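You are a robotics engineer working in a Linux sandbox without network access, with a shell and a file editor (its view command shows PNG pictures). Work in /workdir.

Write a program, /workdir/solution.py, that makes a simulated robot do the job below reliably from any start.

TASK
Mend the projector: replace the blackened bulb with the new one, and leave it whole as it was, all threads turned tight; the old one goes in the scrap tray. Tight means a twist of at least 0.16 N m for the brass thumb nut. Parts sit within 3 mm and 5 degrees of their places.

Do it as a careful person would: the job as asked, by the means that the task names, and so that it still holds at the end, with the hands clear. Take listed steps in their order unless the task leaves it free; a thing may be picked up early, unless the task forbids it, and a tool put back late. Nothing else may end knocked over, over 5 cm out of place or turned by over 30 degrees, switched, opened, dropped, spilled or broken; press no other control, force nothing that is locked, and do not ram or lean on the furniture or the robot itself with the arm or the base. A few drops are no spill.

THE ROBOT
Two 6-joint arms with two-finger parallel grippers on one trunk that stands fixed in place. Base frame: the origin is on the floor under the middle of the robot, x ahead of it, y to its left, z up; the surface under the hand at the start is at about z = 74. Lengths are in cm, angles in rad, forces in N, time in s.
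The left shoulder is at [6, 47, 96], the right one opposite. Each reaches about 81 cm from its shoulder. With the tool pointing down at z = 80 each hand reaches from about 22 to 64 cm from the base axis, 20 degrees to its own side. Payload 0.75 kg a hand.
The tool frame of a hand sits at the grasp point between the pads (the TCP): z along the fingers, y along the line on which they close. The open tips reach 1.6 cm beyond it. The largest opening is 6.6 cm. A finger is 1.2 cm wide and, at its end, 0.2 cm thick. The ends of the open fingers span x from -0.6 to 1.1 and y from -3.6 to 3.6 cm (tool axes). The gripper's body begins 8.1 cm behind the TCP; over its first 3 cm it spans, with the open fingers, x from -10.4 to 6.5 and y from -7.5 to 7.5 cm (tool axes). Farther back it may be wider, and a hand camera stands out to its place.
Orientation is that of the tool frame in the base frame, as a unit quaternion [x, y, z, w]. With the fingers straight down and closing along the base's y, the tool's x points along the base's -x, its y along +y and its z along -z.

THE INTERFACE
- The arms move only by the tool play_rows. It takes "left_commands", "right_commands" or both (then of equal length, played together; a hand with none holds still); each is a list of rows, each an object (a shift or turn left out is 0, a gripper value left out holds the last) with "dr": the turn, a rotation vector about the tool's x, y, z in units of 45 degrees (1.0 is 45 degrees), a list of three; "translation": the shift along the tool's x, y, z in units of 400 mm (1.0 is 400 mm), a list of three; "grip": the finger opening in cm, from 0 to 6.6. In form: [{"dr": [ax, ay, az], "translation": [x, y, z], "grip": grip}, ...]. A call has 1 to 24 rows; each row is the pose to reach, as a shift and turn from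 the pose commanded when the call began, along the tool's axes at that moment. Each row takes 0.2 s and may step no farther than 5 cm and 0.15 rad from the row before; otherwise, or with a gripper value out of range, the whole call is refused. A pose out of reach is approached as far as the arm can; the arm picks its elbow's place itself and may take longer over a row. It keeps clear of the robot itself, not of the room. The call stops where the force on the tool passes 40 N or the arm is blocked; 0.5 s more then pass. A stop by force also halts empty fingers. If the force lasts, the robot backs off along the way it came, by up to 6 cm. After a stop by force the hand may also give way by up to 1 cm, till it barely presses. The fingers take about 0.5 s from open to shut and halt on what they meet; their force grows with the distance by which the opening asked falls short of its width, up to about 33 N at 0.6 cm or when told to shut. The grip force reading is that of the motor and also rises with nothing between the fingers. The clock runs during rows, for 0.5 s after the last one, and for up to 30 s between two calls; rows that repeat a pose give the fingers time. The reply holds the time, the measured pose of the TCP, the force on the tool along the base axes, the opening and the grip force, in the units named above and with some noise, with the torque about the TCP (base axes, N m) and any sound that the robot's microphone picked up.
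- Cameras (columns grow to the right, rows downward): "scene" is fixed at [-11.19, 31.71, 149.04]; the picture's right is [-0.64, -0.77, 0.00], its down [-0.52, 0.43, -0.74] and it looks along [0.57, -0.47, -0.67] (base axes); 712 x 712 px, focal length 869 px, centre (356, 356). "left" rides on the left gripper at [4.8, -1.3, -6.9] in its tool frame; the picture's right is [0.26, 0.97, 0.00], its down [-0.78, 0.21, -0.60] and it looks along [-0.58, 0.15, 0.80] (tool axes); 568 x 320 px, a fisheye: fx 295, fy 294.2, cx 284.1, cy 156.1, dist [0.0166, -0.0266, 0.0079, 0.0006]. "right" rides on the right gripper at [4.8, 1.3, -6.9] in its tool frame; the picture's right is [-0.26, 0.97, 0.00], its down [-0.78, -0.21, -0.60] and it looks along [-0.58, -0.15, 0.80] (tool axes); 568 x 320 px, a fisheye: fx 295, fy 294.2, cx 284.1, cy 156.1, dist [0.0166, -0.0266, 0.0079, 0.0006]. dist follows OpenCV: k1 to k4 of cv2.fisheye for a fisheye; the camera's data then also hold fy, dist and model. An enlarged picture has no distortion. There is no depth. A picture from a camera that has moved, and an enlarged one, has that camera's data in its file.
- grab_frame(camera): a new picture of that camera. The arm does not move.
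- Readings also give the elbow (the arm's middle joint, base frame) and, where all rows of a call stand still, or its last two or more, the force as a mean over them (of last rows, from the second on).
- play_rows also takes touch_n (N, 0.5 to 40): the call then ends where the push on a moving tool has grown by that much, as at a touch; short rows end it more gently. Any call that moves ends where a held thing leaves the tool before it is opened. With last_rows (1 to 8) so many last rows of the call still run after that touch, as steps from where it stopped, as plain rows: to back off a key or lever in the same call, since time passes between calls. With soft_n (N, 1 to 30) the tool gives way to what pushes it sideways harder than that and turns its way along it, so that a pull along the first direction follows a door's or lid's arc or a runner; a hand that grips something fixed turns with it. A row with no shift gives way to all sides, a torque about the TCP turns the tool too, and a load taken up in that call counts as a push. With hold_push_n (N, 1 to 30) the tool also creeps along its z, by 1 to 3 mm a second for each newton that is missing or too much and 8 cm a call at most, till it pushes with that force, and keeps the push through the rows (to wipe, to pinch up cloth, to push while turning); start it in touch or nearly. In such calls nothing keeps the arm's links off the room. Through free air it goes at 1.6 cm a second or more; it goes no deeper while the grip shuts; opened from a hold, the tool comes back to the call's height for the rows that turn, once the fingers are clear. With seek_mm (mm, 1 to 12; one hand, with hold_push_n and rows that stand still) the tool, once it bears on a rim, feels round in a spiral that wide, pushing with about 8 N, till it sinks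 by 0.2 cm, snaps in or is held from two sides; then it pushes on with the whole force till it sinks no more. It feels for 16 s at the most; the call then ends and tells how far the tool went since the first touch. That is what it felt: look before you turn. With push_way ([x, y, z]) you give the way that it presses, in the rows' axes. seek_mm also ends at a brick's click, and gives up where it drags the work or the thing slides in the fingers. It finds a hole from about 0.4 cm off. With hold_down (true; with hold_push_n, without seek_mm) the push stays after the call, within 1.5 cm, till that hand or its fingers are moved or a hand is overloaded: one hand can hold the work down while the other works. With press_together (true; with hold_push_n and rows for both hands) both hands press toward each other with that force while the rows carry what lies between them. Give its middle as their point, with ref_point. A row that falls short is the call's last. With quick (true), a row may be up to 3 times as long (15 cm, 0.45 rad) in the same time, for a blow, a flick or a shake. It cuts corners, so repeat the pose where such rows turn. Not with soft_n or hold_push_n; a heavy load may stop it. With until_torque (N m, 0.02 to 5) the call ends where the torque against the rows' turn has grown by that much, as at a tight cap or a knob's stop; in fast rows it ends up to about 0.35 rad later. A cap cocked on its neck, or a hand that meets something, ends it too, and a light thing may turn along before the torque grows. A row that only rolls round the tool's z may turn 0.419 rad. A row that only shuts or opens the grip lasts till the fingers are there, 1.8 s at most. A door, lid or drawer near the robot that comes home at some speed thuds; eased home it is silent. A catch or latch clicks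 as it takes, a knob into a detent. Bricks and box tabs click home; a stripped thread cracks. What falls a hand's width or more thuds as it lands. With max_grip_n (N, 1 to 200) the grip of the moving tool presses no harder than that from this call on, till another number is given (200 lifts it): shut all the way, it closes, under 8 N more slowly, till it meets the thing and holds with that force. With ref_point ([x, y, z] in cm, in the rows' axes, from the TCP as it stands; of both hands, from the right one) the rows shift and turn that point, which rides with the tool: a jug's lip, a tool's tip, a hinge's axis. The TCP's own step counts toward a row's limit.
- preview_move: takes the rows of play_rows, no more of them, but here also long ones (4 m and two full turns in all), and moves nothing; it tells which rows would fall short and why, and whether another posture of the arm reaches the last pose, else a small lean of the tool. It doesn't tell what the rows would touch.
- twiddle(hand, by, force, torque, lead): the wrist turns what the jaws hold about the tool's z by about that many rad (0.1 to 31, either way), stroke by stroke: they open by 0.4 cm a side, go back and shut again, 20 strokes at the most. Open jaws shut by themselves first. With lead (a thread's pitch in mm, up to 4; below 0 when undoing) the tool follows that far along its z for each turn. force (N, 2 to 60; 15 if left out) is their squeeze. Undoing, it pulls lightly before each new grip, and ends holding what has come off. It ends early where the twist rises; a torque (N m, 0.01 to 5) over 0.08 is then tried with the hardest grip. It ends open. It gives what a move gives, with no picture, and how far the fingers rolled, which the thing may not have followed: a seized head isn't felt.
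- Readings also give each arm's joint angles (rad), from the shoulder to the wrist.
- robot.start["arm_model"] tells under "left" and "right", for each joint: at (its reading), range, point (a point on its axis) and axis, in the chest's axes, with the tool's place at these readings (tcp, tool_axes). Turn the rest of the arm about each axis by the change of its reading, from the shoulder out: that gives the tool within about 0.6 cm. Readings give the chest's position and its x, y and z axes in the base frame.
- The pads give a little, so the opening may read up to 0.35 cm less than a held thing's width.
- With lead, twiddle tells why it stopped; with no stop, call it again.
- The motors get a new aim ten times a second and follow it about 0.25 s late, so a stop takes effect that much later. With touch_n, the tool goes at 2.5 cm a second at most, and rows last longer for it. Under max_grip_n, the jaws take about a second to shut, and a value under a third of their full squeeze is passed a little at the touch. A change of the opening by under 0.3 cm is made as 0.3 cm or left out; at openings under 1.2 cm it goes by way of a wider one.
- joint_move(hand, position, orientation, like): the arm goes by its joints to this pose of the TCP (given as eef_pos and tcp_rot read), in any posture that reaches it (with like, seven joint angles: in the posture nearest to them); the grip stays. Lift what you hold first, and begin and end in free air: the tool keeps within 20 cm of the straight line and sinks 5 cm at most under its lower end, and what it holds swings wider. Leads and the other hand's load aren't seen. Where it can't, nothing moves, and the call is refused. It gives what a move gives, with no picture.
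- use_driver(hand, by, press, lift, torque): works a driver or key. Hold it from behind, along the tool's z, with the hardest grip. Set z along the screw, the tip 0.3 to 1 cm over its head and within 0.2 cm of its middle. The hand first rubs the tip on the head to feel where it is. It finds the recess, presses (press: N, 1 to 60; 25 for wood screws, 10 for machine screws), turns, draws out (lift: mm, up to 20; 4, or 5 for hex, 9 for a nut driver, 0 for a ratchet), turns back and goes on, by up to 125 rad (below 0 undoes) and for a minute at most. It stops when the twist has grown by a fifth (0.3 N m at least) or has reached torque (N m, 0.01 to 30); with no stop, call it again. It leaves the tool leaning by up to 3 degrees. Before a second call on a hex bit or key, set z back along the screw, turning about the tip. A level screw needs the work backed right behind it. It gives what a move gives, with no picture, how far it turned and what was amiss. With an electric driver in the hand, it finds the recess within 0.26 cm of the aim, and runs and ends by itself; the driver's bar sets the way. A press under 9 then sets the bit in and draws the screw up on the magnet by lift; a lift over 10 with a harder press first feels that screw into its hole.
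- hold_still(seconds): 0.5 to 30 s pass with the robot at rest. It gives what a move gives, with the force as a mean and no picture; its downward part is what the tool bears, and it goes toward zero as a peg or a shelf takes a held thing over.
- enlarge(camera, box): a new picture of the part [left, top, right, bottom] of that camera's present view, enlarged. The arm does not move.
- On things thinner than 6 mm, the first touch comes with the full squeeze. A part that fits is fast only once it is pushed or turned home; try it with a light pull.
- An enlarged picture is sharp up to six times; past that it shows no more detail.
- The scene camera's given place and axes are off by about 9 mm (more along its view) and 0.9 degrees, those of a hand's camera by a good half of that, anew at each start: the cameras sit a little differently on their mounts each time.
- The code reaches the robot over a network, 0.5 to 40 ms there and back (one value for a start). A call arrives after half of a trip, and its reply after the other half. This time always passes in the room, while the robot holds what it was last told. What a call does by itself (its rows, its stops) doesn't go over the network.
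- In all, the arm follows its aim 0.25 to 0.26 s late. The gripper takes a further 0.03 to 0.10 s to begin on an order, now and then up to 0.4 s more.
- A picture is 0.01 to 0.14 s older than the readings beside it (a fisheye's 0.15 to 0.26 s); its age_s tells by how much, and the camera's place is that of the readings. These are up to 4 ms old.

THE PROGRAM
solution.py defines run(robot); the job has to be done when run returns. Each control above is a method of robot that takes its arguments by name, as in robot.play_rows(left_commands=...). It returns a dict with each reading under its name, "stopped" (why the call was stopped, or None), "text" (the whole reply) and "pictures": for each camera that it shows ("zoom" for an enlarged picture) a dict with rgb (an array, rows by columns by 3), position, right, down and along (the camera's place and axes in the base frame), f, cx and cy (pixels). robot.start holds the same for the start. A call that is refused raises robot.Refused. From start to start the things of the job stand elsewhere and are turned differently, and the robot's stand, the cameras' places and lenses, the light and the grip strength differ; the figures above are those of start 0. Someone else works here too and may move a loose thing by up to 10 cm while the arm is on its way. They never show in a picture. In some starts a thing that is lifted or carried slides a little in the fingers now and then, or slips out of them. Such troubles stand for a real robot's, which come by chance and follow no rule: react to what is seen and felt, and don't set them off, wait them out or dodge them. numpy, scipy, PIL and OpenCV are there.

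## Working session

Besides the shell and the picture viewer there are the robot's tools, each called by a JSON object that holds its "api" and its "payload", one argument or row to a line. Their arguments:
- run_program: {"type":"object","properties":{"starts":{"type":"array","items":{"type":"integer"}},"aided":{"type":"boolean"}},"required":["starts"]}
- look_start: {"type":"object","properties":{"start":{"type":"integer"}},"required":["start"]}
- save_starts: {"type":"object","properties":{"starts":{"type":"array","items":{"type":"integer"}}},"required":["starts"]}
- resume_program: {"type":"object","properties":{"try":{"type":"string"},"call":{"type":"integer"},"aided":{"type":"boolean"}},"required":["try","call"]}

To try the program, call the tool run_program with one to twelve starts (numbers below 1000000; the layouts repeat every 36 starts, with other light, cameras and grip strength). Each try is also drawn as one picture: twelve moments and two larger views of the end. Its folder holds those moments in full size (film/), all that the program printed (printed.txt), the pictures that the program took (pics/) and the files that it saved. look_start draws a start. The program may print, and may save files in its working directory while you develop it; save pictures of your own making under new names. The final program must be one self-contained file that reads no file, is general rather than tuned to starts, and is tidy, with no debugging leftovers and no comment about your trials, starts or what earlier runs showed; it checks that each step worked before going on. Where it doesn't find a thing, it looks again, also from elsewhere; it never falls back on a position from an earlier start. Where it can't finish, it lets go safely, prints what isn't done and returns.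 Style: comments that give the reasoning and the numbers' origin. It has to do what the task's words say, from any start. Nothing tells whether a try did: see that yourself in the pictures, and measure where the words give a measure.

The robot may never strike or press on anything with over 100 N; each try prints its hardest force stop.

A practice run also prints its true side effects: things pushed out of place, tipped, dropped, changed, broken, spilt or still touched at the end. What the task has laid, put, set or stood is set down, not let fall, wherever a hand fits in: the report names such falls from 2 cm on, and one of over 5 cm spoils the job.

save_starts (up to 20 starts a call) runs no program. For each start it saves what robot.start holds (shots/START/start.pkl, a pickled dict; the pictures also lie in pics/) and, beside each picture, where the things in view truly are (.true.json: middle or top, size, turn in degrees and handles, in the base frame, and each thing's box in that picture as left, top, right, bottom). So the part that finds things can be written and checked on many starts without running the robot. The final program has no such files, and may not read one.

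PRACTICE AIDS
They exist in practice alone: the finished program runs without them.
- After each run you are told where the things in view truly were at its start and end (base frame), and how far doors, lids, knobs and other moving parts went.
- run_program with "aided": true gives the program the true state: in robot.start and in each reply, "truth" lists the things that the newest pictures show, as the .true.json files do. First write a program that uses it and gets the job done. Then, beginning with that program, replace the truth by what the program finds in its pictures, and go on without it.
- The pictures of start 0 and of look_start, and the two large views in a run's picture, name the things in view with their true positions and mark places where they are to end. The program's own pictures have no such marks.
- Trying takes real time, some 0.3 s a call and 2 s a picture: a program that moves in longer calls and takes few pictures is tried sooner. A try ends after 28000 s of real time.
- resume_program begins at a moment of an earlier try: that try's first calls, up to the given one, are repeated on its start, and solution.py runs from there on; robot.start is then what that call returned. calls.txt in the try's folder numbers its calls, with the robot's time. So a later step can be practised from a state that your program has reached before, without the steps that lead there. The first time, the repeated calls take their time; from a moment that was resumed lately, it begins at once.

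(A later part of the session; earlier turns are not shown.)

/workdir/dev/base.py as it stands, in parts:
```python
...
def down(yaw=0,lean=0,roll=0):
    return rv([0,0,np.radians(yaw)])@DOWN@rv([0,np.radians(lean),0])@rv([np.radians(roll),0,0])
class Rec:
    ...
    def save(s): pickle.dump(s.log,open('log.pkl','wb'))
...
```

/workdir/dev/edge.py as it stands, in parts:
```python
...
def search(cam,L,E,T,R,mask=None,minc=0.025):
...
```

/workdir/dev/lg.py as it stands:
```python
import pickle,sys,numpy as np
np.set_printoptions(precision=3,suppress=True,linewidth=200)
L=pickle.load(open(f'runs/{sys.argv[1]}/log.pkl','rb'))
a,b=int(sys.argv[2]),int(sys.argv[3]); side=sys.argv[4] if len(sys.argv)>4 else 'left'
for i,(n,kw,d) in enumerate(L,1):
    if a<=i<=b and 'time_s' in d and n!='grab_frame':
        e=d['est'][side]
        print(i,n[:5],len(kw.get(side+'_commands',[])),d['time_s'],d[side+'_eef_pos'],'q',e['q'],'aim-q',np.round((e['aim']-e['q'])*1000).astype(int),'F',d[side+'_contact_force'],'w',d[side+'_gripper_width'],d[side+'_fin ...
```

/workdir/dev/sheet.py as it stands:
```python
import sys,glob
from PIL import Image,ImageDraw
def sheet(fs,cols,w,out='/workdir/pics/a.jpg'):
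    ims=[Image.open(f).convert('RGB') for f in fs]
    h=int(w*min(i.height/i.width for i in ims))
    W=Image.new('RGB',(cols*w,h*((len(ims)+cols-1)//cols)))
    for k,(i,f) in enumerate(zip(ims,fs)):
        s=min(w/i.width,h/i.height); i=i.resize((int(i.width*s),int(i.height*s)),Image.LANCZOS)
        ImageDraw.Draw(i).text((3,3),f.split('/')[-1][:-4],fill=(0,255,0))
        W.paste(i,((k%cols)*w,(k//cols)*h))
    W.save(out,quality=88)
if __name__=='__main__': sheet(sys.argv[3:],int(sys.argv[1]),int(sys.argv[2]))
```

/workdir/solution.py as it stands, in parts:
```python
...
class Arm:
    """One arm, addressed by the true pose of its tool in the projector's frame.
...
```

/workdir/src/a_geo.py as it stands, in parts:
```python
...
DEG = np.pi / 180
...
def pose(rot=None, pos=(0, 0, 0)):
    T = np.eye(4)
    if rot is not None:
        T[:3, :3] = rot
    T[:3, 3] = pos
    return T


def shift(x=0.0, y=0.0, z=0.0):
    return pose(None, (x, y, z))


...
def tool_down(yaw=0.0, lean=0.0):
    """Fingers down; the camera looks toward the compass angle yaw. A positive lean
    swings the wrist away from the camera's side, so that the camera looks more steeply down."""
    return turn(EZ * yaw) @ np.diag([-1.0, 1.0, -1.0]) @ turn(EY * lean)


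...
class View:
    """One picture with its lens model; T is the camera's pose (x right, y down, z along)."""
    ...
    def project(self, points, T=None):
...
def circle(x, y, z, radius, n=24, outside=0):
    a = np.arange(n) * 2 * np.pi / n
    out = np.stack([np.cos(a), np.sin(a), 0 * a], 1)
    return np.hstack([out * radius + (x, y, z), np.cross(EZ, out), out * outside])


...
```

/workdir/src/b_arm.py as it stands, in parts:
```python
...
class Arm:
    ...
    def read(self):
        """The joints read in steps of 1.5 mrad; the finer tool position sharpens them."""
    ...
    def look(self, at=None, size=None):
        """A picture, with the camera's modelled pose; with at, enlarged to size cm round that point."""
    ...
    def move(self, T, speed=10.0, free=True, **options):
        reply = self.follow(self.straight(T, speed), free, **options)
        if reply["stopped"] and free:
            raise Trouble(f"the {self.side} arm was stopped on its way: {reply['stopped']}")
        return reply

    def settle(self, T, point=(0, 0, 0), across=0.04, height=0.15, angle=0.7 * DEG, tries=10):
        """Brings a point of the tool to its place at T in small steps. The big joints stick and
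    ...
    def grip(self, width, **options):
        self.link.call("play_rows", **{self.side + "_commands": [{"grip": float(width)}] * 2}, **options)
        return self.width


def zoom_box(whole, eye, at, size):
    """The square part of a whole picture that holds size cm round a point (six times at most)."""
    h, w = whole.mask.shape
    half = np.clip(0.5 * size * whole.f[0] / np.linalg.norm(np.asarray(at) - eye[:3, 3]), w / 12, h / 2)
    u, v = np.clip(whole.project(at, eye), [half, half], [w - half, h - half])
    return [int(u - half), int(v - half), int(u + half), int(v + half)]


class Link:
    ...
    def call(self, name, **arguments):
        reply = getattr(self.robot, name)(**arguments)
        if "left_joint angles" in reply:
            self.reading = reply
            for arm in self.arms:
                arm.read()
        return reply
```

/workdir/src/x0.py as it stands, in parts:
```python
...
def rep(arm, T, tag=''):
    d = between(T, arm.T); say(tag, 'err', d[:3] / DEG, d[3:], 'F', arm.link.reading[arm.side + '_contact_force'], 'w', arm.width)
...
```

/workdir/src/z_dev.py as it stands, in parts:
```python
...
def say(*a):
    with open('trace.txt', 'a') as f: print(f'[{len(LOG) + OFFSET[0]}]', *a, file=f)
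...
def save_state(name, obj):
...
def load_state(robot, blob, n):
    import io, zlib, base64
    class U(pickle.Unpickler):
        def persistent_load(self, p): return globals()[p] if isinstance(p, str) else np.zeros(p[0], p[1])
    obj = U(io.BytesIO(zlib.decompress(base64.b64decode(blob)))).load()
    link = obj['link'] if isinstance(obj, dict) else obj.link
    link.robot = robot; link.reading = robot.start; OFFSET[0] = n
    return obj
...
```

```bash
cd /workdir; cut -c1-220 runs/011_start0/trace.txt | tail -n +7
```

```text
[20] sight_nut 137 189 [-0.33  0.02 -0.05] [-0.01  0.01  0.  ]
[21]  err [-0.14 -0.21 -0.1 ] [-0.04  0.01  0.01] F [0.8, -0.1, -1.7] w 6.6
[24] rolled [   1.56   -1.5    -0.4   -10.33   -0.09 5788.12] [-0.02, -0.18, -0.09] [0.3, 0.1, 0.4] 2.48 2.48 45.0
[25] [36.7, 5.1, 90.0] -118.0 0 [36.7, 7.9, 84.3] -90.0
[29] sight_nut 91 132 [-0.16 -0.3  -0.27] [-0.    0.01  0.06]
[30]  err [ 0.02 -0.14 -0.1 ] [-0.01  0.05 -0.1 ] F [-3.3, 4.6, -0.4] w 4.18
[33] rolled [   0.06    2.39   -3.68  -10.03    3.15 5782.83] [-0.09, -0.12, -0.04] [-4.3, 3.7, 6.5] 2.48 2.48 63.1
[34] [36.7, 5.1, 90.1] -147.0 0 [36.7, 7.9, 84.3] -90.0
[38] sight_nut 86 135 [-0.13 -0.1   0.16] [ 0.    0.02 -0.14]
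[39]  err [-0.1  -0.02  0.04] [-0.03 -0.03  0.03] F [-0.7, 2.1, -2.7] w 4.18
[42] rolled [   0.76   -1.     -2.98  -10.4     3.67 5791.18] [-0.02, -0.16, -0.03] [-0.7, 0.9, -0.5] 2.52 2.5 81.3
[43] [36.7, 5.1, 90.2] -176.0 0 [36.7, 7.9, 84.3] -90.0
[47] sight_nut 86 131 [-0.16  0.12  0.18] [ 0.08 -0.02  0.22]
[52]  err [ 0.18 -0.3   0.09] [ 0.04 -0.09  0.02] F [0.4, -0.8, 0.4] w 4.2
[55] rolled [  -0.65   -2.4     3.86   -7.26   -2.86 5774.02] [-0.05, -0.2, -0.09] [-2.9, 3.2, 0.1] 2.48 2.48 103.5
[56] [36.7, 5.1, 90.3] 153.0 0 [36.7, 7.9, 84.3] -90.0
[60] sight_nut 95 123 [-0.32 -0.17  0.15] [ 0.03  0.12 -0.1 ]
[65]  err [ 0.22  0.07 -0.05] [ 0.01  0.03 -0.14] F [1.4, -3.3, -1.8] w 4.18
[68] rolled [   0.78   -4.22    4.21   -9.02   -2.24 5787.56] [0.08, -0.13, -0.05] [2.1, -1.2, 0.3] 2.52 2.52 125.8
[69] [36.7, 5.0, 90.4] 120.0 0 [36.7, 7.8, 84.3] -90.0
[73] sight_nut 96 132 [-0.31 -0.1   0.03] [-0.02  0.    0.09]
[74]  err [-0.27 -0.05  0.02] [-0.01  0.04 -0.  ] F [-2.2, 3.0, 0.2] w 4.22
[77] rolled [  -0.41    2.81   -6.92   -8.69    6.7  5787.83] [-0.02, -0.15, -0.02] [0.3, 1.0, 5.9] 2.48 2.48 144.1
[78] [36.7, 5.0, 90.5] 92.0 0 [36.7, 7.8, 84.3] -90.0
[82] sight_nut 101 134 [-0.07 -0.14 -0.21] [-0.02 -0.01 -0.14]
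[84]  err [-0.15 -0.06  0.18] [ 0.03 -0.04 -0.04] F [-4.0, 5.1, -1.2] w 4.18
[87] rolled [  -0.6     0.05   -1.35   -6.04    0.43 5771.46] [-0.04, -0.08, -0.03] [-3.5, 5.8, -0.1] 2.52 2.52 163.3
[88] [36.7, 5.0, 90.5] 61.0 0 [36.7, 7.8, 84.3] -90.0
[92] sight_nut 103 133 [-0.23  0.    0.23] [ 0.01 -0.06  0.13]
[93]  err [-0.18 -0.07  0.07] [ 0.01 -0.03  0.02] F [-0.3, 0.4, 0.2] w 4.22
[96] rolled [  -1.5     0.72   -1.7    -7.18    1.   5798.2 ] [-0.08, -0.07, -0.02] [0.7, 0.4, 0.3] 2.48 2.48 182.1
[97] [36.7, 5.0, 90.6] 33.0 1 [36.7, 7.8, 84.3] -90.0
[101] sight_nut 84 131 [-0.09  0.01  0.11] [-0.1   0.11 -0.03]
[103]  err [-0.33 -0.3   0.03] [ 0.03 -0.03  0.06] F [0.7, -0.2, 0.9] w 4.18
[106] rolled [   0.18   -1.28   -1.34   -6.07    3.41 5791.08] [0.08, -0.04, -0.01] [1.0, -1.7, -0.5] 2.52 2.52 201.3
[107] [36.7, 5.0, 90.7] 4.0 1 [36.7, 7.8, 84.3] -90.0
[111] sight_nut 86 133 [-0.04 -0.04  0.08] [ 0.01 -0.02  0.03]
[114]  err [ 0.05 -0.05 -0.  ] [ 0.04 -0.    0.06] F [-2.8, 4.3, -0.6] w 4.22
[117] rolled [   2.09   -2.66    1.63  -11.03    3.92 5795.89] [-0.02, -0.02, -0.01] [-1.8, 2.4, 0.0] 2.53 2.52 222.2
[118] [36.7, 5.0, 90.7] -25.0 1 [36.7, 7.8, 84.3] -90.0
[122] sight_nut 89 127 [ 0.13 -0.07 -0.05] [ 0.04 -0.01  0.16]
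[123]  err [0.26 0.23 0.03] [0.   0.03 0.01] F [-1.5, 1.5, -0.6] w 4.22
[126] rolled [   0.74   -0.76   -2.14  -11.22   -1.08 5797.74] [-0.02, -0.08, -0.03] [1.0, -1.2, 0.7] 2.48 2.48 240.5
[127] [36.8, 5.0, 90.7] -55.0 2 [36.7, 7.8, 84.3] -90.0
[127] state nut
[137]  err [-0.17 -0.06 -0.11] [ 0.06 -0.14  0.03] F [0.8, -0.8, 2.0] w 2.48
[140] {'name': 'brass thumb nut', 'centre': [31.4, 40.8, 75.7], 'size': [2.6, 2.6, 1.5], 'yaw': -165.0, 'tilt': 0, 'foot_top_z': [75.0, 76.5]}
[143] sight 45 167 [-0.04  0.02  0.4 ] [-0.06 -0.01 -0.08]
[146] sight 129 146 [ 0.   -0.03 -0.25] [-0.02  0.04  0.01]
[157]  err [-0.01  0.14 -0.37] [-0.06  0.1  -0.21] F [1.0, -0.3, 2.5] w 6.58
[158] sight 120 135 [-0.16  0.02  0.08] [ 0.06 -0.07 -0.02]
[165] gripped err [-0.14  0.16  0.35] [0.02 0.01 0.04] F [2.5, -3.9, -0.5] w 5.75
[166] state cover
[167] lift err [-0.19  0.1   0.05] [ 0.1  -0.06 -0.08] F [0.6, 0.1, -4.7] w 5.75
[168] {'name': 'louvred cover', 'centre': [36.8, 7.7, 85.7], 'size': [9.6, 5.8, 9.8], 'yaw': -90.0, 'tilt': 0, 'foot_top_z': [80.8, 90.6]}
[169] lift err [-0.19  0.05 -0.15] [ 0.06 -0.06 -0.06] F [0.5, -0.3, -4.8] w 5.75
[170] {'name': 'louvred cover', 'centre': [36.8, 7.7, 89.2], 'size': [9.6, 5.8, 9.8], 'yaw': -91.0, 'tilt': 0, 'foot_top_z': [84.3, 94.1]}
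[171] lift err [-0.17 -0.06 -0.4 ] [-0.    0.04 -0.12] F [1.2, -1.9, -3.9] w 5.75
[172] {'name': 'louvred cover', 'centre': [36.7, 7.8, 95.1], 'size': [9.6, 5.8, 9.8], 'yaw': -91.0, 'tilt': 0, 'foot_top_z': [90.2, 100.0]}
[176]  err [-0.51 -1.53  0.16] [ 0.54 -0.12  1.39] F [-4.9, 2.2, 23.8] w 5.8
[179] [{'name': 'green heat glass', 'centre': [36.7, 9.4, 84.3], 'size': [4.3, 4.3, 8.6], 'yaw': -90.0, 'tilt': 0, 'foot_top_z': [80.0, 88.6]}, {'name': 'louvred cover', 'centre': [42.2, 35.5, 79.9], 'size': [9.6, 5.8, 9
[181] state open
[182] [{'name': 'green heat glass', 'centre': [36.7, 9.4, 84.3], 'size': [4.3, 4.3, 8.6], 'yaw': -90.0, 'tilt': 0, 'foot_top_z': [80.0, 88.6]}, {'name': 'louvred cover', 'centre': [42.2, 35.5, 79.9], 'size': [9.6, 5.8, 9
[183] [{'name': 'green heat glass', 'centre': [36.7, 9.4, 84.3], 'size': [4.3, 4.3, 8.6], 'yaw': -90.0, 'tilt': 0, 'foot_top_z': [80.0, 88.6]}, {'name': 'louvred cover', 'centre': [42.2, 35.5, 79.9], 'size': [9.6, 5.8, 9
```

```bash
cd /workdir; P=runs/011_start0/pics; ls $P | grep png | tail -16 | tr '\n' ' '; grep '\[18[23]\]' runs/011_start0/trace.txt | sed 's/}, /}\n/g' | grep -v leaflet | sort -u | cut -c1-200; python3 dev/lg.py 011_start0 172 181; python3 dev/sheet.py 3 568 $(ls $P/*.png | tail -15)
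```

```text
160_scene.png 163_left.png 166_left.png 171_left.png 174_left.png 175_zoom.png 177_left.png 190_left.png 199_left.png 201_left.png 203_left.png 205_left.png 206_scene.png 212_left.png 216_left.png 217_scene.png [182] [{'name': 'green heat glass', 'centre': [36.7, 9.4, 84.3], 'size': [4.3, 4.3, 8.6], 'yaw': -90.0, 'tilt': 0, 'foot_top_z': [80.0, 88.6]}
[183] [{'name': 'green heat glass', 'centre': [36.7, 9.4, 84.3], 'size': [4.3, 4.3, 8.6], 'yaw': -90.0, 'tilt': 0, 'foot_top_z': [80.0, 88.6]}
{'name': 'blackened bulb', 'centre': [36.7, 9.4, 84.1], 'size': [2.5, 2.5, 7.6], 'yaw': -90.0, 'tilt': 0, 'foot_top_z': [80.3, 87.9]}
{'name': 'brass thumb nut', 'centre': [31.4, 40.8, 75.7], 'size': [2.6, 2.6, 1.5], 'yaw': -165.0, 'tilt': 0, 'foot_top_z': [75.0, 76.5]}
{'name': 'louvred cover', 'centre': [42.2, 35.5, 79.9], 'size': [9.6, 5.8, 9.8], 'yaw': -90.0, 'tilt': 0, 'foot_top_z': [75.0, 84.8]}
{'name': 'new bulb', 'centre': [32.1, -2.3, 76.3], 'size': [2.5, 2.5, 7.6], 'yaw': -43.0, 'tilt': 90, 'foot_top_z': [74.7, 77.8]}
{'name': 'projector', 'centre': [36.7, 14.8, 82.6], 'size': [25.8, 13.0, 15.2], 'yaw': -90.0, 'tilt': 0, 'foot_top_z': [75.0, 90.2]}
{'name': 'scrap tray', 'centre': [36.7, -12.9, 76.1], 'size': [7.5, 11.5, 2.2], 'yaw': -90.0, 'tilt': 0, 'foot_top_z': [75.0, 77.2]}
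{'name': 'scrap tray', 'top': [36.7, -12.9, 75.4], 'size': [6.6, 10.6], 'yaw': -90.0}
{'name': 'short lap board', 'centre': [36.7, 13.4, 75.4], 'size': [62.0, 19.0, 2.8], 'yaw': -90.0, 'tilt': 0, 'foot_top_z': [74.0, 76.8]}
174 play_ 20 299.0 [41.57, 36.25, 101.23] q [ 0.302  0.071  1.644 -0.015  1.457 -1.21 ] aim-q [ 601  430 -635   -7  175  602] F [5.4, -0.9, -0.5] w 5.75 22.7
175 play_ 12 301.9 [42.01, 36.16, 85.9] q [ 0.302  0.274  1.916 -0.022  0.986 -1.21 ] aim-q [  -4 -218 -276    7  483   -2] F [-1.7, 0.4, 0.9] w 5.81 0.1
176 play_ 8 304.1 [42.32, 36.02, 85.2] q [ 0.304  0.282  1.932 -0.024  0.934 -1.206] aim-q [  1  -8 -10  -3  47   1] F [-4.9, 2.2, 23.8] w 5.8 24.7
177 play_ 2 305.2 [41.97, 36.11, 84.04] q [ 0.305  0.305  1.944 -0.026  0.915 -1.206] aim-q [ 3  6  6 -4  2  3] F [1.2, -0.3, 2.4] w 6.6 0.0
178 play_ 9 307.5 [41.86, 36.12, 87.8] q [ 0.307  0.233  1.903 -0.028  1.035 -1.204] aim-q [   1   78   47   -2 -118    1] F [-0.1, 0.0, -3.4] w 6.6 0.0
180 play_ 8 309.7 [41.8, 36.43, 99.69] q [ 0.3    0.089  1.674 -0.024  1.415 -1.216] aim-q [   6  129  215   -5 -366   12] F [1.1, 0.8, -2.6] w 6.6 0.0
181 play_ 15 313.2 [37.1, 11.63, 97.43] q [ 0.93   0.594  1.012 -0.195  1.777 -0.585] aim-q [-630 -518  646  169 -349 -623] F [-3.8, 6.1, -2.6] w 6.6 0.1
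```

View /workdir/pics/a.jpg

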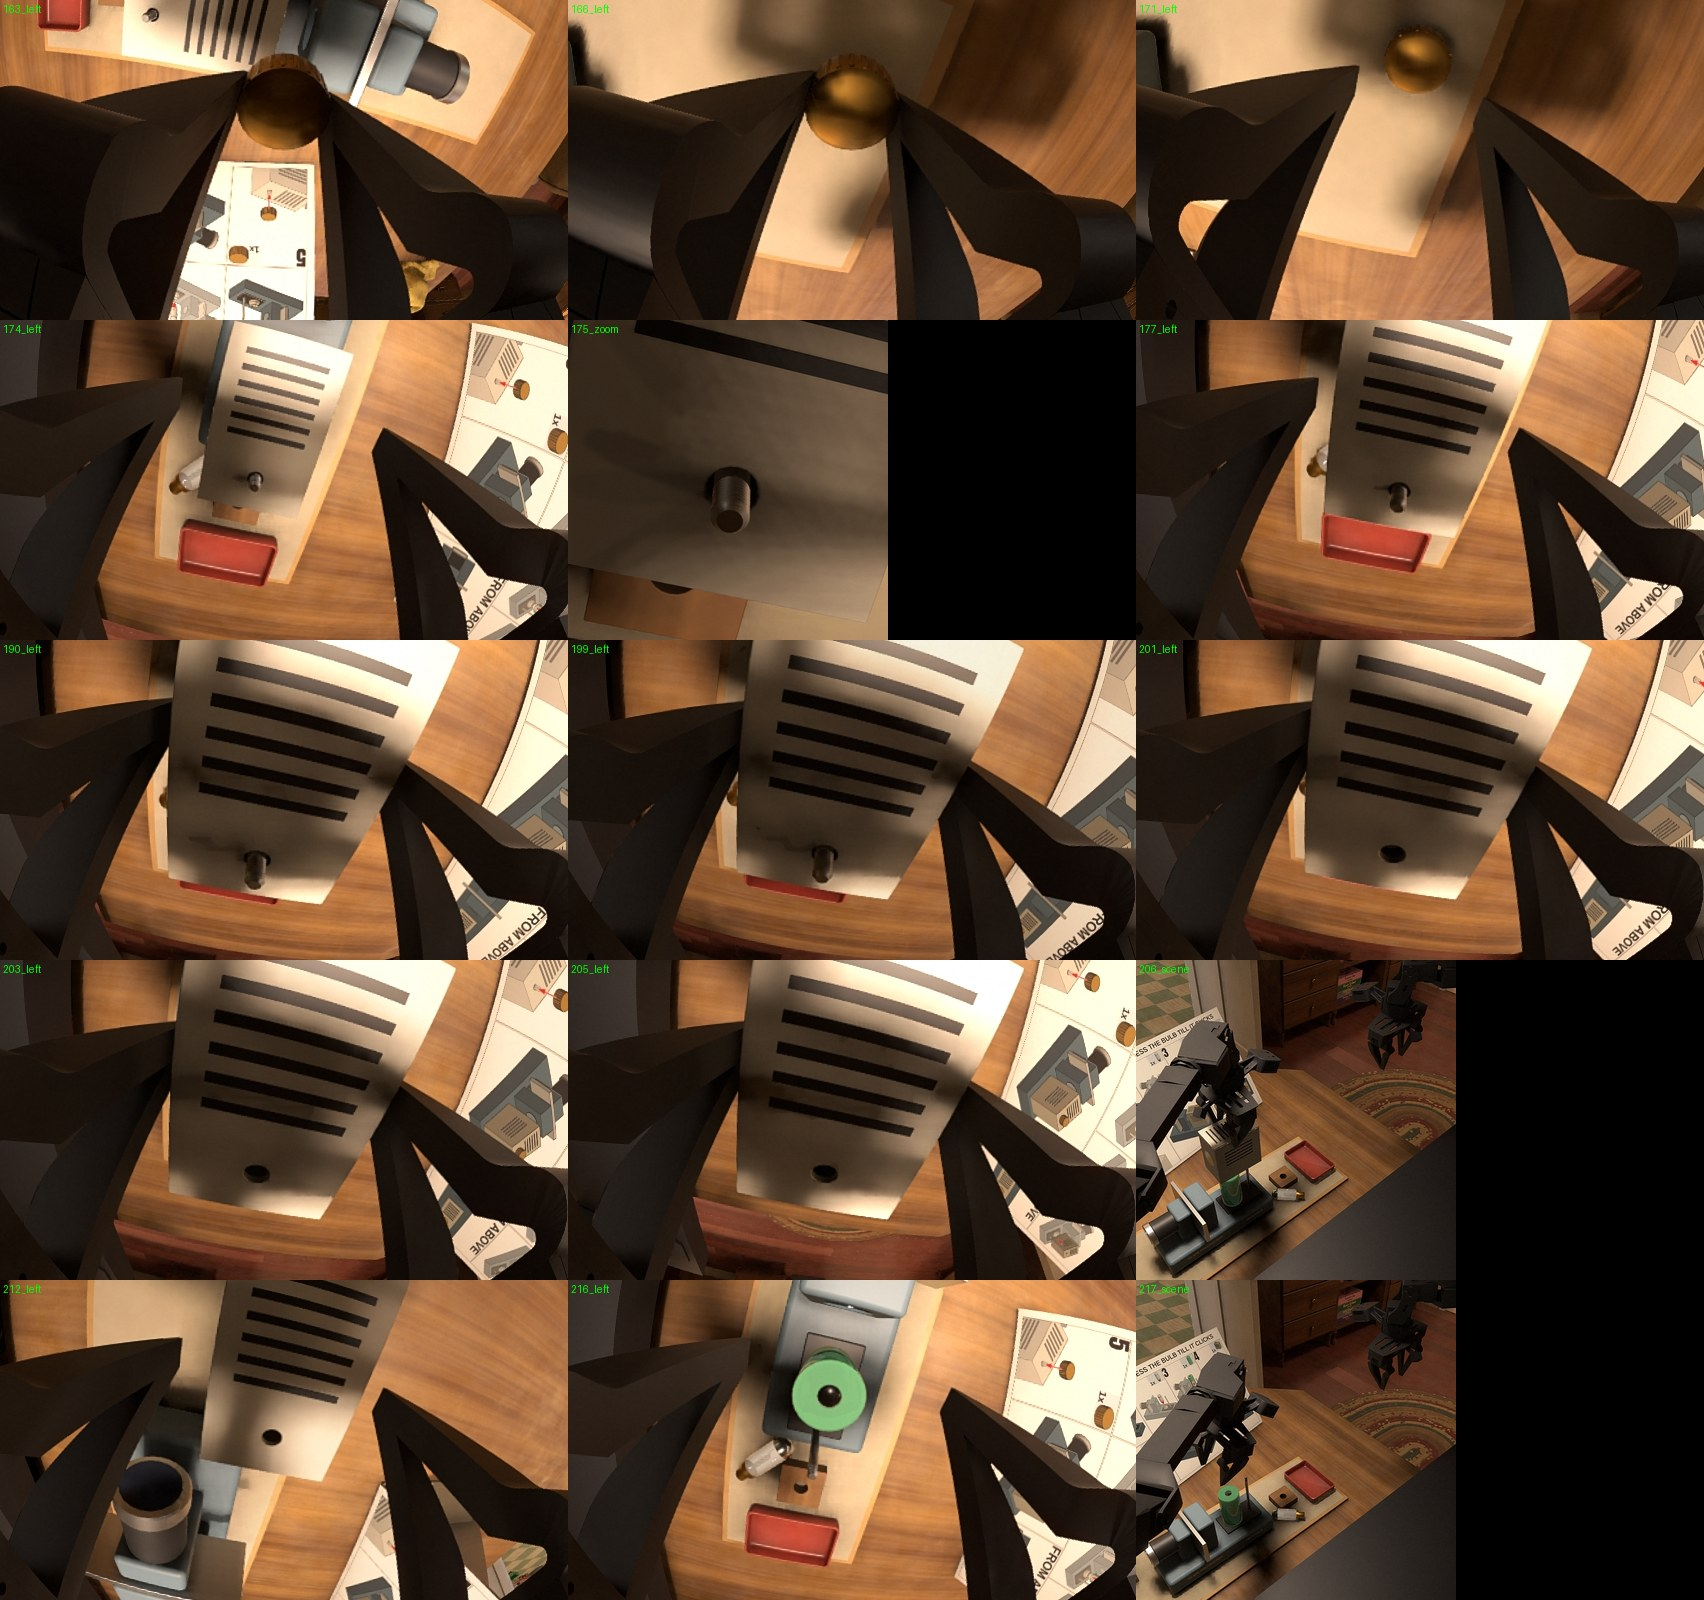

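```bash
cd /workdir/src; cat > mk.py <<'E'
import sys,base64,re
# mk.py file.. [state=PATH]
files=[a for a in sys.argv[1:] if '=' not in a]; st=[a[6:] for a in sys.argv[1:] if a.startswith('state=')]
s=''.join(open(f).read() for f in files)
if st:
    n=int(re.search(r'_(\d+)\.state',st[0]).group(1))
    s+=f"\nBLOB={base64.b64encode(open(st[0],'rb').read())!r}\nNCALL={n}\n"
open('/workdir/solution.py','w').write(s)
E
cat > x4.py <<'E'
def go(robot):
    link = load_state(robot, BLOB, NCALL)['link']; L, R = link.arms
    def tr(*names):
        r = link.call('grab_frame', camera='left')
        say([(t['name'][-8:], t['centre'], t['yaw'], t['tilt']) for t in r['truth'] if 'centre' in t and any(n in t['name'] for n in names) and 'leaf' not in t['name']])
    def tour(z):
        for yaw, lean, p in [(-90, 20, (0, 5, z)), (-90, 0, (0, 5.5, z - 2)), (0, 0, (-4, 4, z)), (0, -15, (-5, 4, z - 2)), (-170, 0, (4, 4, z))]:
            L.move(pose(tool_down(yaw * DEG, lean * DEG), p)); L.look(); L.look((0, 3.5, 81), 11)
    tour(95)
    PAD = np.array([0.4, 0, 1.5])
    at = lambda x, y, z, yaw=-90: pose(tool_down(yaw * DEG), (x, y, z)) @ shift(*-PAD)
    L.move(at(0, 4.25, 91)); L.settle(at(0, 4.25, 91)); L.look()
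    T = at(0, 4.25, 86.6); L.move(T, 3); L.settle(T, PAD, 0.06, tries=4); L.look(); L.grip(0, max_grip_n=12); rep(L, T, 'glass'); L.look()
    for h in (1, 4, 11):
        L.move(shift(0, 0, h) @ T, 3, free=False); rep(L, shift(0, 0, h) @ T, 'lift'); tr('glass', 'bulb')
    L.move(at(-5.5, 31, 97.6)); L.move(at(-5.5, 31, 84)); tr('glass')
    T = at(-5.5, 31, 81.5); L.move(T, 2, free=False); rep(L, T); L.grip(6.6); L.move(shift(0, 0, 4) @ T, 3); tr('glass')
    L.move(at(-5.5, 31, 96)); tour(95)
    L.move(at(0, 4.25, 91), grip=4.5); L.settle(at(0, 4.25, 91)); L.look()
    T = at(0, 4.25, 85.5); L.move(T, 3); L.settle(T, PAD, 0.06, tries=4); L.look()
    save_state('bulb', dict(link=link))
    L.grip(0, max_grip_n=20); rep(L, T, 'bulb'); L.look()
    for h in (0.5, 1, 1.5, 2, 3, 4, 5, 7):
        r = L.move(shift(0, 0, h) @ T, 1.5, free=False); rep(L, T, f'pull {h}'); say(r.get('sound'), r['left_finger_force'], [l for l in r['text'].split('\n') if 'sound' in l or 'hear' in l]); tr('bulb', 'projector')
    L.move(at(0, 4.25, 95)); L.look((0, 4.3, 81), 8); link.call('enlarge', camera='scene', box=[100, 300, 400, 600])
    L.move(at(0, 9, 96, -90)); L.look(); L.look((0, 4.3, 81), 8)
    L.move(at(3, 0, 96, 0)); L.look(); L.look((0, 4.3, 81), 8)
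    save_state('pulled', dict(link=link))
E
python3 mk.py a_geo.py b_arm.py z_dev.py x0.py x4.py state=../runs/011_start0/open_181.state
```

```text
(no output)
```

{"api": "resume_program", "payload": {
  "try": "runs/011_start0",
  "call": 181,
  "aided": true
}}

```text
start 0: the program ran to its end; ended at 414 s after 88 calls; force stops 0; side effects: blown bulb is still touched; picture: runs/012_start0/film.png
truly, at the start (base frame, cm): louvred cover middle [36.7, 7.9, 84.3], turned -90.0 degrees; new bulb middle [32.1, -2.3, 76.3], turned -43.0 degrees; brass thumb nut middle [36.7, 5.1, 89.9], turned -90.0 degrees; scrap tray top [36.7, -12.8, 75.4], turned -90.0 degrees; projector middle [36.7, 14.9, 82.6], turned -90.0 degrees; scrap tray middle [36.7, -12.8, 76.1], turned -90.0 degrees; short lap board middle [36.7, 13.5, 75.4], turned -90.0 degrees; projector leaflet middle [69.8, 3.4, 87.3], turned -78.0 degrees
truly, at the end (base frame, cm): green heat glass middle [31.2, 36.0, 79.3], turned -90.0 degrees; louvred cover middle [42.2, 35.5, 79.9], turned -90.0 degrees; new bulb middle [32.1, -2.3, 76.3], turned -43.0 degrees; blackened bulb middle [39.6, 4.9, 94.2], turned -5.0 degrees; scrap tray top [36.7, -12.9, 75.4], turned -90.0 degrees; projector middle [36.4, 14.9, 82.6], turned -92.0 degrees; short lap board middle [36.7, 13.4, 75.4], turned -90.0 degrees; scrap tray middle [36.7, -12.9, 76.1], turned -90.0 degrees; projector leaflet middle [69.8, 3.4, 87.3], turned -78.0 degrees
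```

```bash
cd /workdir; cut -c1-220 runs/012_start0/trace.txt; P=runs/012_start0/pics; ls $P | grep png | tr '\n' ' '; python3 dev/sheet.py 3 568 $(ls $P/*zoom.png | head -12)
```

```text
[204] glass err [-0.   -0.27 -0.09] [ 0.02  0.02 -0.04] F [-1.7, 1.8, 0.5] w 4.25
[206] lift err [-0.    0.11 -0.23] [-0.1   0.07 -0.1 ] F [-0.1, -1.4, -3.0] w 4.25
[207] [('at glass', [36.6, 9.5, 85.2], -90.0, 0), ('new bulb', [32.1, -2.3, 76.3], -43.0, 90), ('ned bulb', [36.7, 9.4, 84.1], -90.0, 0)]
[208] lift err [ 0.19  0.25 -0.03] [-0.02  0.12 -0.11] F [-0.3, -0.3, -3.3] w 4.25
[209] [('at glass', [36.7, 9.5, 88.2], -90.0, 1), ('new bulb', [32.1, -2.3, 76.3], -43.0, 90), ('ned bulb', [36.7, 9.4, 84.1], -90.0, 0)]
[210] lift err [ 0.07  0.15 -0.08] [ 0.02  0.05 -0.04] F [0.5, -0.3, -3.5] w 4.25
[211] [('at glass', [36.7, 9.5, 95.3], -90.0, 0), ('new bulb', [32.1, -2.3, 76.3], -43.0, 90), ('ned bulb', [36.7, 9.4, 84.1], -90.0, 0)]
[214] [('at glass', [31.3, 35.9, 81.6], -90.0, 0)]
[215]  err [ 0.   -0.2  -0.04] [ 0.01 -0.05  0.23] F [-3.1, 0.8, 11.4] w 4.27
[218] [('at glass', [31.2, 36.0, 79.3], -90.0, 0)]
[242] state bulb
[243] bulb err [-0.08 -0.57 -0.41] [ 0.   -0.01 -0.01] F [0.8, -1.2, 1.8] w 2.38
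[245] pull 0.5 err [ 0.39  0.22 -0.76] [-0.29  0.06  0.1 ] F [-0.4, 0.9, -13.7] w 2.38
[245] None 18.9 []
[246] [('new bulb', [32.1, -2.3, 76.3], -43.0, 90), ('ned bulb', [36.4, 9.5, 84.2], -91.0, 0), ('rojector', [36.5, 14.9, 82.7], -91.0, 0)]
[247] pull 1 err [ 0.72  0.72 -0.9 ] [-0.44  0.13  0.23] F [-1.5, 2.0, -15.1] w 2.38
[247] None 19.0 []
[248] [('new bulb', [32.1, -2.3, 76.3], -43.0, 90), ('ned bulb', [36.3, 9.6, 84.3], -91.0, 1), ('rojector', [36.4, 15.0, 82.8], -91.0, 1)]
[249] pull 1.5 err [ 0.66  0.67 -0.37] [-0.38  0.08  1.04] F [-1.7, 0.6, -3.1] w 2.4
[249] None 18.8 ['heard: pop']
[250] [('new bulb', [32.1, -2.3, 76.3], -43.0, 90), ('ned bulb', [36.3, 9.5, 85.2], -91.0, 1), ('rojector', [36.4, 14.9, 82.6], -92.0, 0)]
[251] pull 2 err [ 0.37  0.41 -0.03] [-0.27  0.01  1.85] F [1.2, -1.4, -3.6] w 2.36
[251] None 18.4 []
[252] [('new bulb', [32.1, -2.3, 76.3], -43.0, 90), ('ned bulb', [36.4, 9.4, 85.9], -95.0, 1), ('rojector', [36.4, 14.9, 82.6], -92.0, 0)]
[253] pull 3 err [ 0.45  0.48 -0.08] [-0.24  0.06  2.71] F [0.7, -0.5, -3.3] w 2.36
[253] None 18.6 []
[254] [('new bulb', [32.1, -2.3, 76.3], -43.0, 90), ('ned bulb', [36.5, 9.5, 86.8], -95.0, 1), ('rojector', [36.4, 14.9, 82.6], -92.0, 0)]
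[255] pull 4 err [ 0.48  0.47 -0.11] [-0.22  0.04  3.71] F [0.0, -1.2, -2.7] w 2.36
[255] None 17.7 []
[256] [('new bulb', [32.1, -2.3, 76.3], -43.0, 90), ('ned bulb', [36.5, 9.5, 87.8], -95.0, 1), ('rojector', [36.4, 14.9, 82.6], -92.0, 0)]
[257] pull 5 err [ 0.53  0.52 -0.07] [-0.2   0.04  4.71] F [0.3, -0.7, -2.9] w 2.36
[257] None 18.3 []
[258] [('new bulb', [32.1, -2.3, 76.3], -43.0, 90), ('ned bulb', [36.5, 9.5, 88.8], -95.0, 1), ('rojector', [36.4, 14.9, 82.6], -92.0, 0)]
[259] pull 7 err [ 0.41  0.42 -0.12] [-0.22  0.03  6.66] F [-0.4, -0.7, -3.7] w 2.36
[259] None 18.6 []
[260] [('new bulb', [32.1, -2.3, 76.3], -43.0, 90), ('ned bulb', [36.5, 9.5, 90.7], -95.0, 1), ('rojector', [36.4, 14.9, 82.6], -92.0, 0)]
[269] state pulled
218_left.png 219_zoom.png 222_left.png 223_zoom.png 225_left.png 226_zoom.png 228_left.png 229_zoom.png 232_left.png 233_zoom.png 237_left.png 240_left.png 242_left.png 244_left.png 246_left.png 248_left.png 252_left.png 256_left.png 259_left.png 260_zoom.png 262_left.png 263_zoom.png 266_left.png 267_zoom.png 269_left.png 270_zoom.png 273_left.png 274_zoom.png 278_left.png 281_left.png 284_left.png 286_left.png 288_left.png 290_left.png 292_left.png 294_left.png 296_left.png 298_left.png 300_left.png 302_zoom.png 303_zoom.png 305_left.png 306_zoom.png 309_left.png 310_zoom.png 
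```

View /workdir/pics/a.jpg

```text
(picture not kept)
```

```bash
cd /workdir
cat > dev/ov.py <<'E'
import sys,pickle,json,glob,numpy as np,cv2
from PIL import Image
exec(open('/workdir/src/a_geo.py').read())
np.set_printoptions(precision=2,suppress=True,linewidth=200)
def shots(run):
    L=pickle.load(open(f'/workdir/runs/{run}/log.pkl','rb'))
    fs=[f for f in sorted(glob.glob(f'/workdir/runs/{run}/pics/*.png'),key=lambda f:int(f.split('/')[-1].split('_')[0])) if '/000_' not in f]
    cs=[(i+1,n,kw,d) for i,(n,kw,d) in enumerate(L) if d['pictures']]
    out={}
    for f,(i,n,kw,d) in zip(fs[-len(cs):],cs):
        p=dict(list(d['pictures'].values())[0]); p['rgb']=np.array(Image.open(f).convert('RGB'))
        v=View(p); v.cam=kw['camera']; v.call=i; v.est=d['est']; v.truth=d.get('truth'); v.kind=n
        if v.cam!='scene': e=d['est'][v.cam]; v.T=e['T']@e['mount']
        out[int(f.split('/')[-1].split('_')[0])]=v
    return out
def bright(v,g=0.55): return (255*(v.rgb/255.)**g).astype(np.uint8)
def draw(im,v,P,col=(0,255,255),s=1,r=1):
    for u in v.project(P):
        if np.all(np.abs(u)<5000): cv2.circle(im,tuple(int(x) for x in (u+.5)*s*16-8),r*16,col,-1,cv2.LINE_AA,4)
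def sheet(ims,cols,name='a',q=88):
    h=max(i.shape[0] for i in ims); w=max(i.shape[1] for i in ims); rows=(len(ims)+cols-1)//cols
    S=np.zeros((rows*h,cols*w,3),np.uint8)
    for k,i in enumerate(ims): S[k//cols*h:k//cols*h+i.shape[0],k%cols*w:k%cols*w+i.shape[1]]=i
    Image.fromarray(S).save(f'/workdir/pics/{name}.jpg',quality=q)
E
cat > dev/m1.py <<'E'
exec(open('/workdir/dev/ov.py').read())
S=shots('012_start0')
ims=[]
def plan(k,z,x0,x1,y0,y1,res):
    v=S[k]; xs=np.arange(x0,x1,res); ys=np.arange(y0,y1,res); im,_=v.plan(xs,ys,z); im=(255*(im/255.)**.5).astype(np.uint8).copy()
    for x in range(int(np.ceil(x0)),int(x1)+1):
        for y in range(int(np.ceil(y0)),int(y1)+1): cv2.circle(im,(int((y-y0)/res),int((x-x0)/res)),1 if x and y else 2,(0,255,255),-1)
    cv2.putText(im,f'{k} z={z}',(5,15),0,.5,(255,255,0)); return im
for k in (260,263,267,270): ims.append(plan(k,80,-5.5,5.5,-4.5,10.5,.02))
for k in (306,310): ims.append(plan(k,81.6,-5.5,5.5,-4.5,10.5,.02))
sheet(ims,2)
E
python3 dev/m1.py
```

```text
(no output)
```

View /workdir/pics/a.jpg

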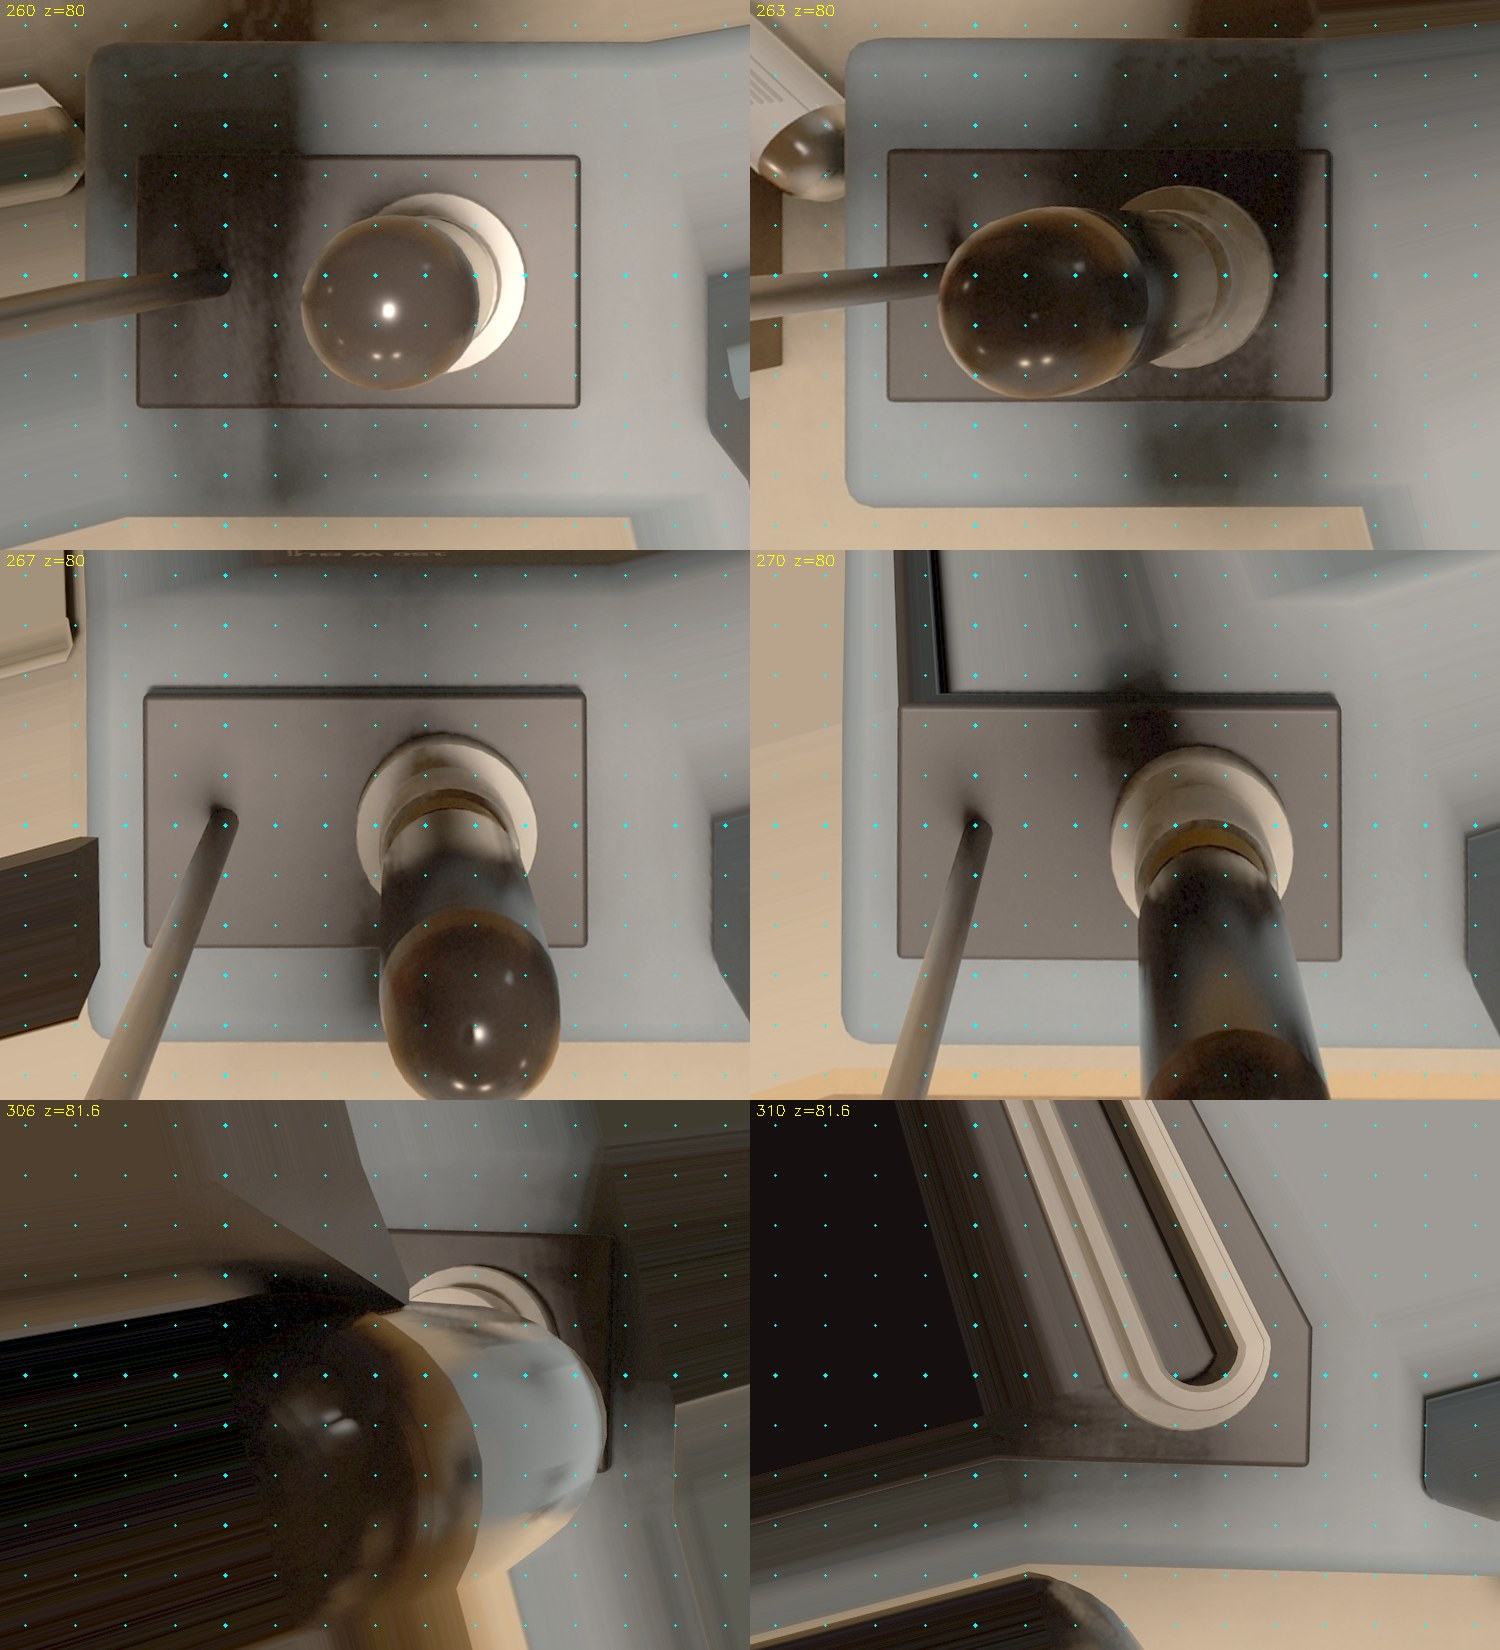

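```bash
cd /workdir/src; tail -2 ../runs/012_start0/calls.txt; ls ../runs/012_start0/*.state; cat > x5.py <<'E'
def go(robot):
    link = load_state(robot, BLOB, NCALL)['link']; L, R = link.arms
    def tr(*names):
        r = link.call('grab_frame', camera='left')
        say([(t['name'][-8:], t['centre'], t['yaw'], t['tilt']) for t in r['truth'] if 'centre' in t and any(n in t['name'] for n in names) and 'leaf' not in t['name']])
    PAD = np.array([0.4, 0, 1.5])
    at = lambda x, y, z, yaw=-90, lean=0: pose(tool_down(yaw * DEG, lean * DEG), (x, y, z)) @ shift(*-PAD)
    S = View(robot.start['pictures']['scene']) if 'scene' in robot.start['pictures'] else View(link.call('grab_frame', camera='scene')['pictures']['scene'])
    def scene(p, size): link.call('enlarge', camera='scene', box=zoom_box(S, L.base @ S.T, p, size))
    L.move(at(-6, -4, 98, -90, -20)); L.move(at(-2, -17, 88, -45, -45))
    T = at(-1.2, -17.2, 79.6, -45, -52); L.move(T, 4, free=False); tr('bulb'); L.grip(3.6); tr('bulb'); L.move(shift(0, 0, 6) @ T, 4); tr('bulb'); L.move(at(-8, -6, 98, -60, -20), grip=6.6)
    for yaw, lean, p in [(-90, 20, (0, 5, 91)), (-90, 0, (0, 6, 91)), (0, 0, (-2, 4.3, 91)), (0, -30, (-3, 4.3, 90)), (0, -45, (-2, 4.3, 88)), (-170, 0, (3, 4, 92))]:
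        L.move(at(0, 4, 95, yaw, lean)); L.move(at(*p, yaw, lean)); L.look(); L.look((0, 4.3, 81), 6); L.look((0, 0, 89.5), 4); L.move(at(0, 4, 95, yaw, lean))
    for yaw, lean, p in [(-90, 10, (-5, -6, 92)), (0, 0, (-8, -7, 92)), (-40, -20, (-9, -5, 86))]:
        L.move(at(*p, yaw, lean)); L.look(); L.look((-4.6, -7.4, 76.3), 9)
    L.move(at(-8, 0, 94, -40))
    for yaw in (-40, -85, -130, -175, 50, 5):
        L.move(at(-8, 0, 94, yaw)) if yaw != 50 else L.move(at(-8, 0, 94, -60)) and L.move(at(-8, 0, 94, yaw))
        scene((-8, 0, 104), 32); L.look()
    L.move(at(-8, 0, 94, 0, -45)); scene((-14, 0, 102), 36); L.look()
    link.call('grab_frame', camera='scene')
E
python3 mk.py a_geo.py b_arm.py z_dev.py x0.py x5.py state=../runs/012_start0/pulled_269.state
```

```text
268 414.0 s grab_frame
269 414.0 s enlarge
../runs/012_start0/bulb_242.state
../runs/012_start0/pulled_269.state
```

{"api": "resume_program", "payload": {
  "try": "runs/012_start0",
  "call": 269,
  "aided": true
}}

```text
start 0: the program crashed; ended at 470 s after 47 calls; force stops 0; side effects: none; picture: runs/013_start0/film.png
truly, at the start (base frame, cm): louvred cover middle [36.7, 7.9, 84.3], turned -90.0 degrees; new bulb middle [32.1, -2.3, 76.3], turned -43.0 degrees; brass thumb nut middle [36.7, 5.1, 89.9], turned -90.0 degrees; scrap tray top [36.7, -12.8, 75.4], turned -90.0 degrees; projector middle [36.7, 14.9, 82.6], turned -90.0 degrees; scrap tray middle [36.7, -12.8, 76.1], turned -90.0 degrees; short lap board middle [36.7, 13.5, 75.4], turned -90.0 degrees; projector leaflet middle [69.8, 3.4, 87.3], turned -78.0 degrees
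truly, at the end (base frame, cm): green heat glass middle [31.2, 36.0, 79.3], turned -90.0 degrees; louvred cover middle [42.2, 35.5, 79.9], turned -90.0 degrees; new bulb middle [32.1, -2.3, 76.3], turned -43.0 degrees; brass thumb nut middle [31.4, 40.8, 75.7], turned -165.0 degrees; blackened bulb middle [35.5, -12.7, 76.7], turned -136.0 degrees; scrap tray top [36.7, -12.9, 75.4], turned -90.0 degrees; projector middle [36.4, 14.9, 82.6], turned -92.0 degrees; short lap board middle [36.7, 13.4, 75.4], turned -90.0 degrees; scrap tray middle [36.7, -12.9, 76.1], turned -90.0 degrees; projector leaflet middle [69.8, 3.4, 87.3], turned -78.0 degrees
Traceback (most recent call last):
  File "solution.py", line 763, in run
    try: go(robot)
         ~~^^^^^^^
  File "solution.py", line 779, in go
    L.move(at(*p, yaw, lean)); L.look(); L.look((-4.6, -7.4, 76.3), 9)
    ~~~~~~^^^^^^^^^^^^^^^^^^^
  File "solution.py", line 578, in move
    reply = self.follow(self.straight(T, speed), free, **options)
                        ~~~~~~~~~~~~~^^^^^^^^^^
  File "solution.py", line 573, in straight
    raise Trouble(f"the {self.side} arm cannot reach {np.round(T[:3, 3], 1)}")
<run_path>.Trouble: the left arm cannot reach [-5.  -6.7 93.4]
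```

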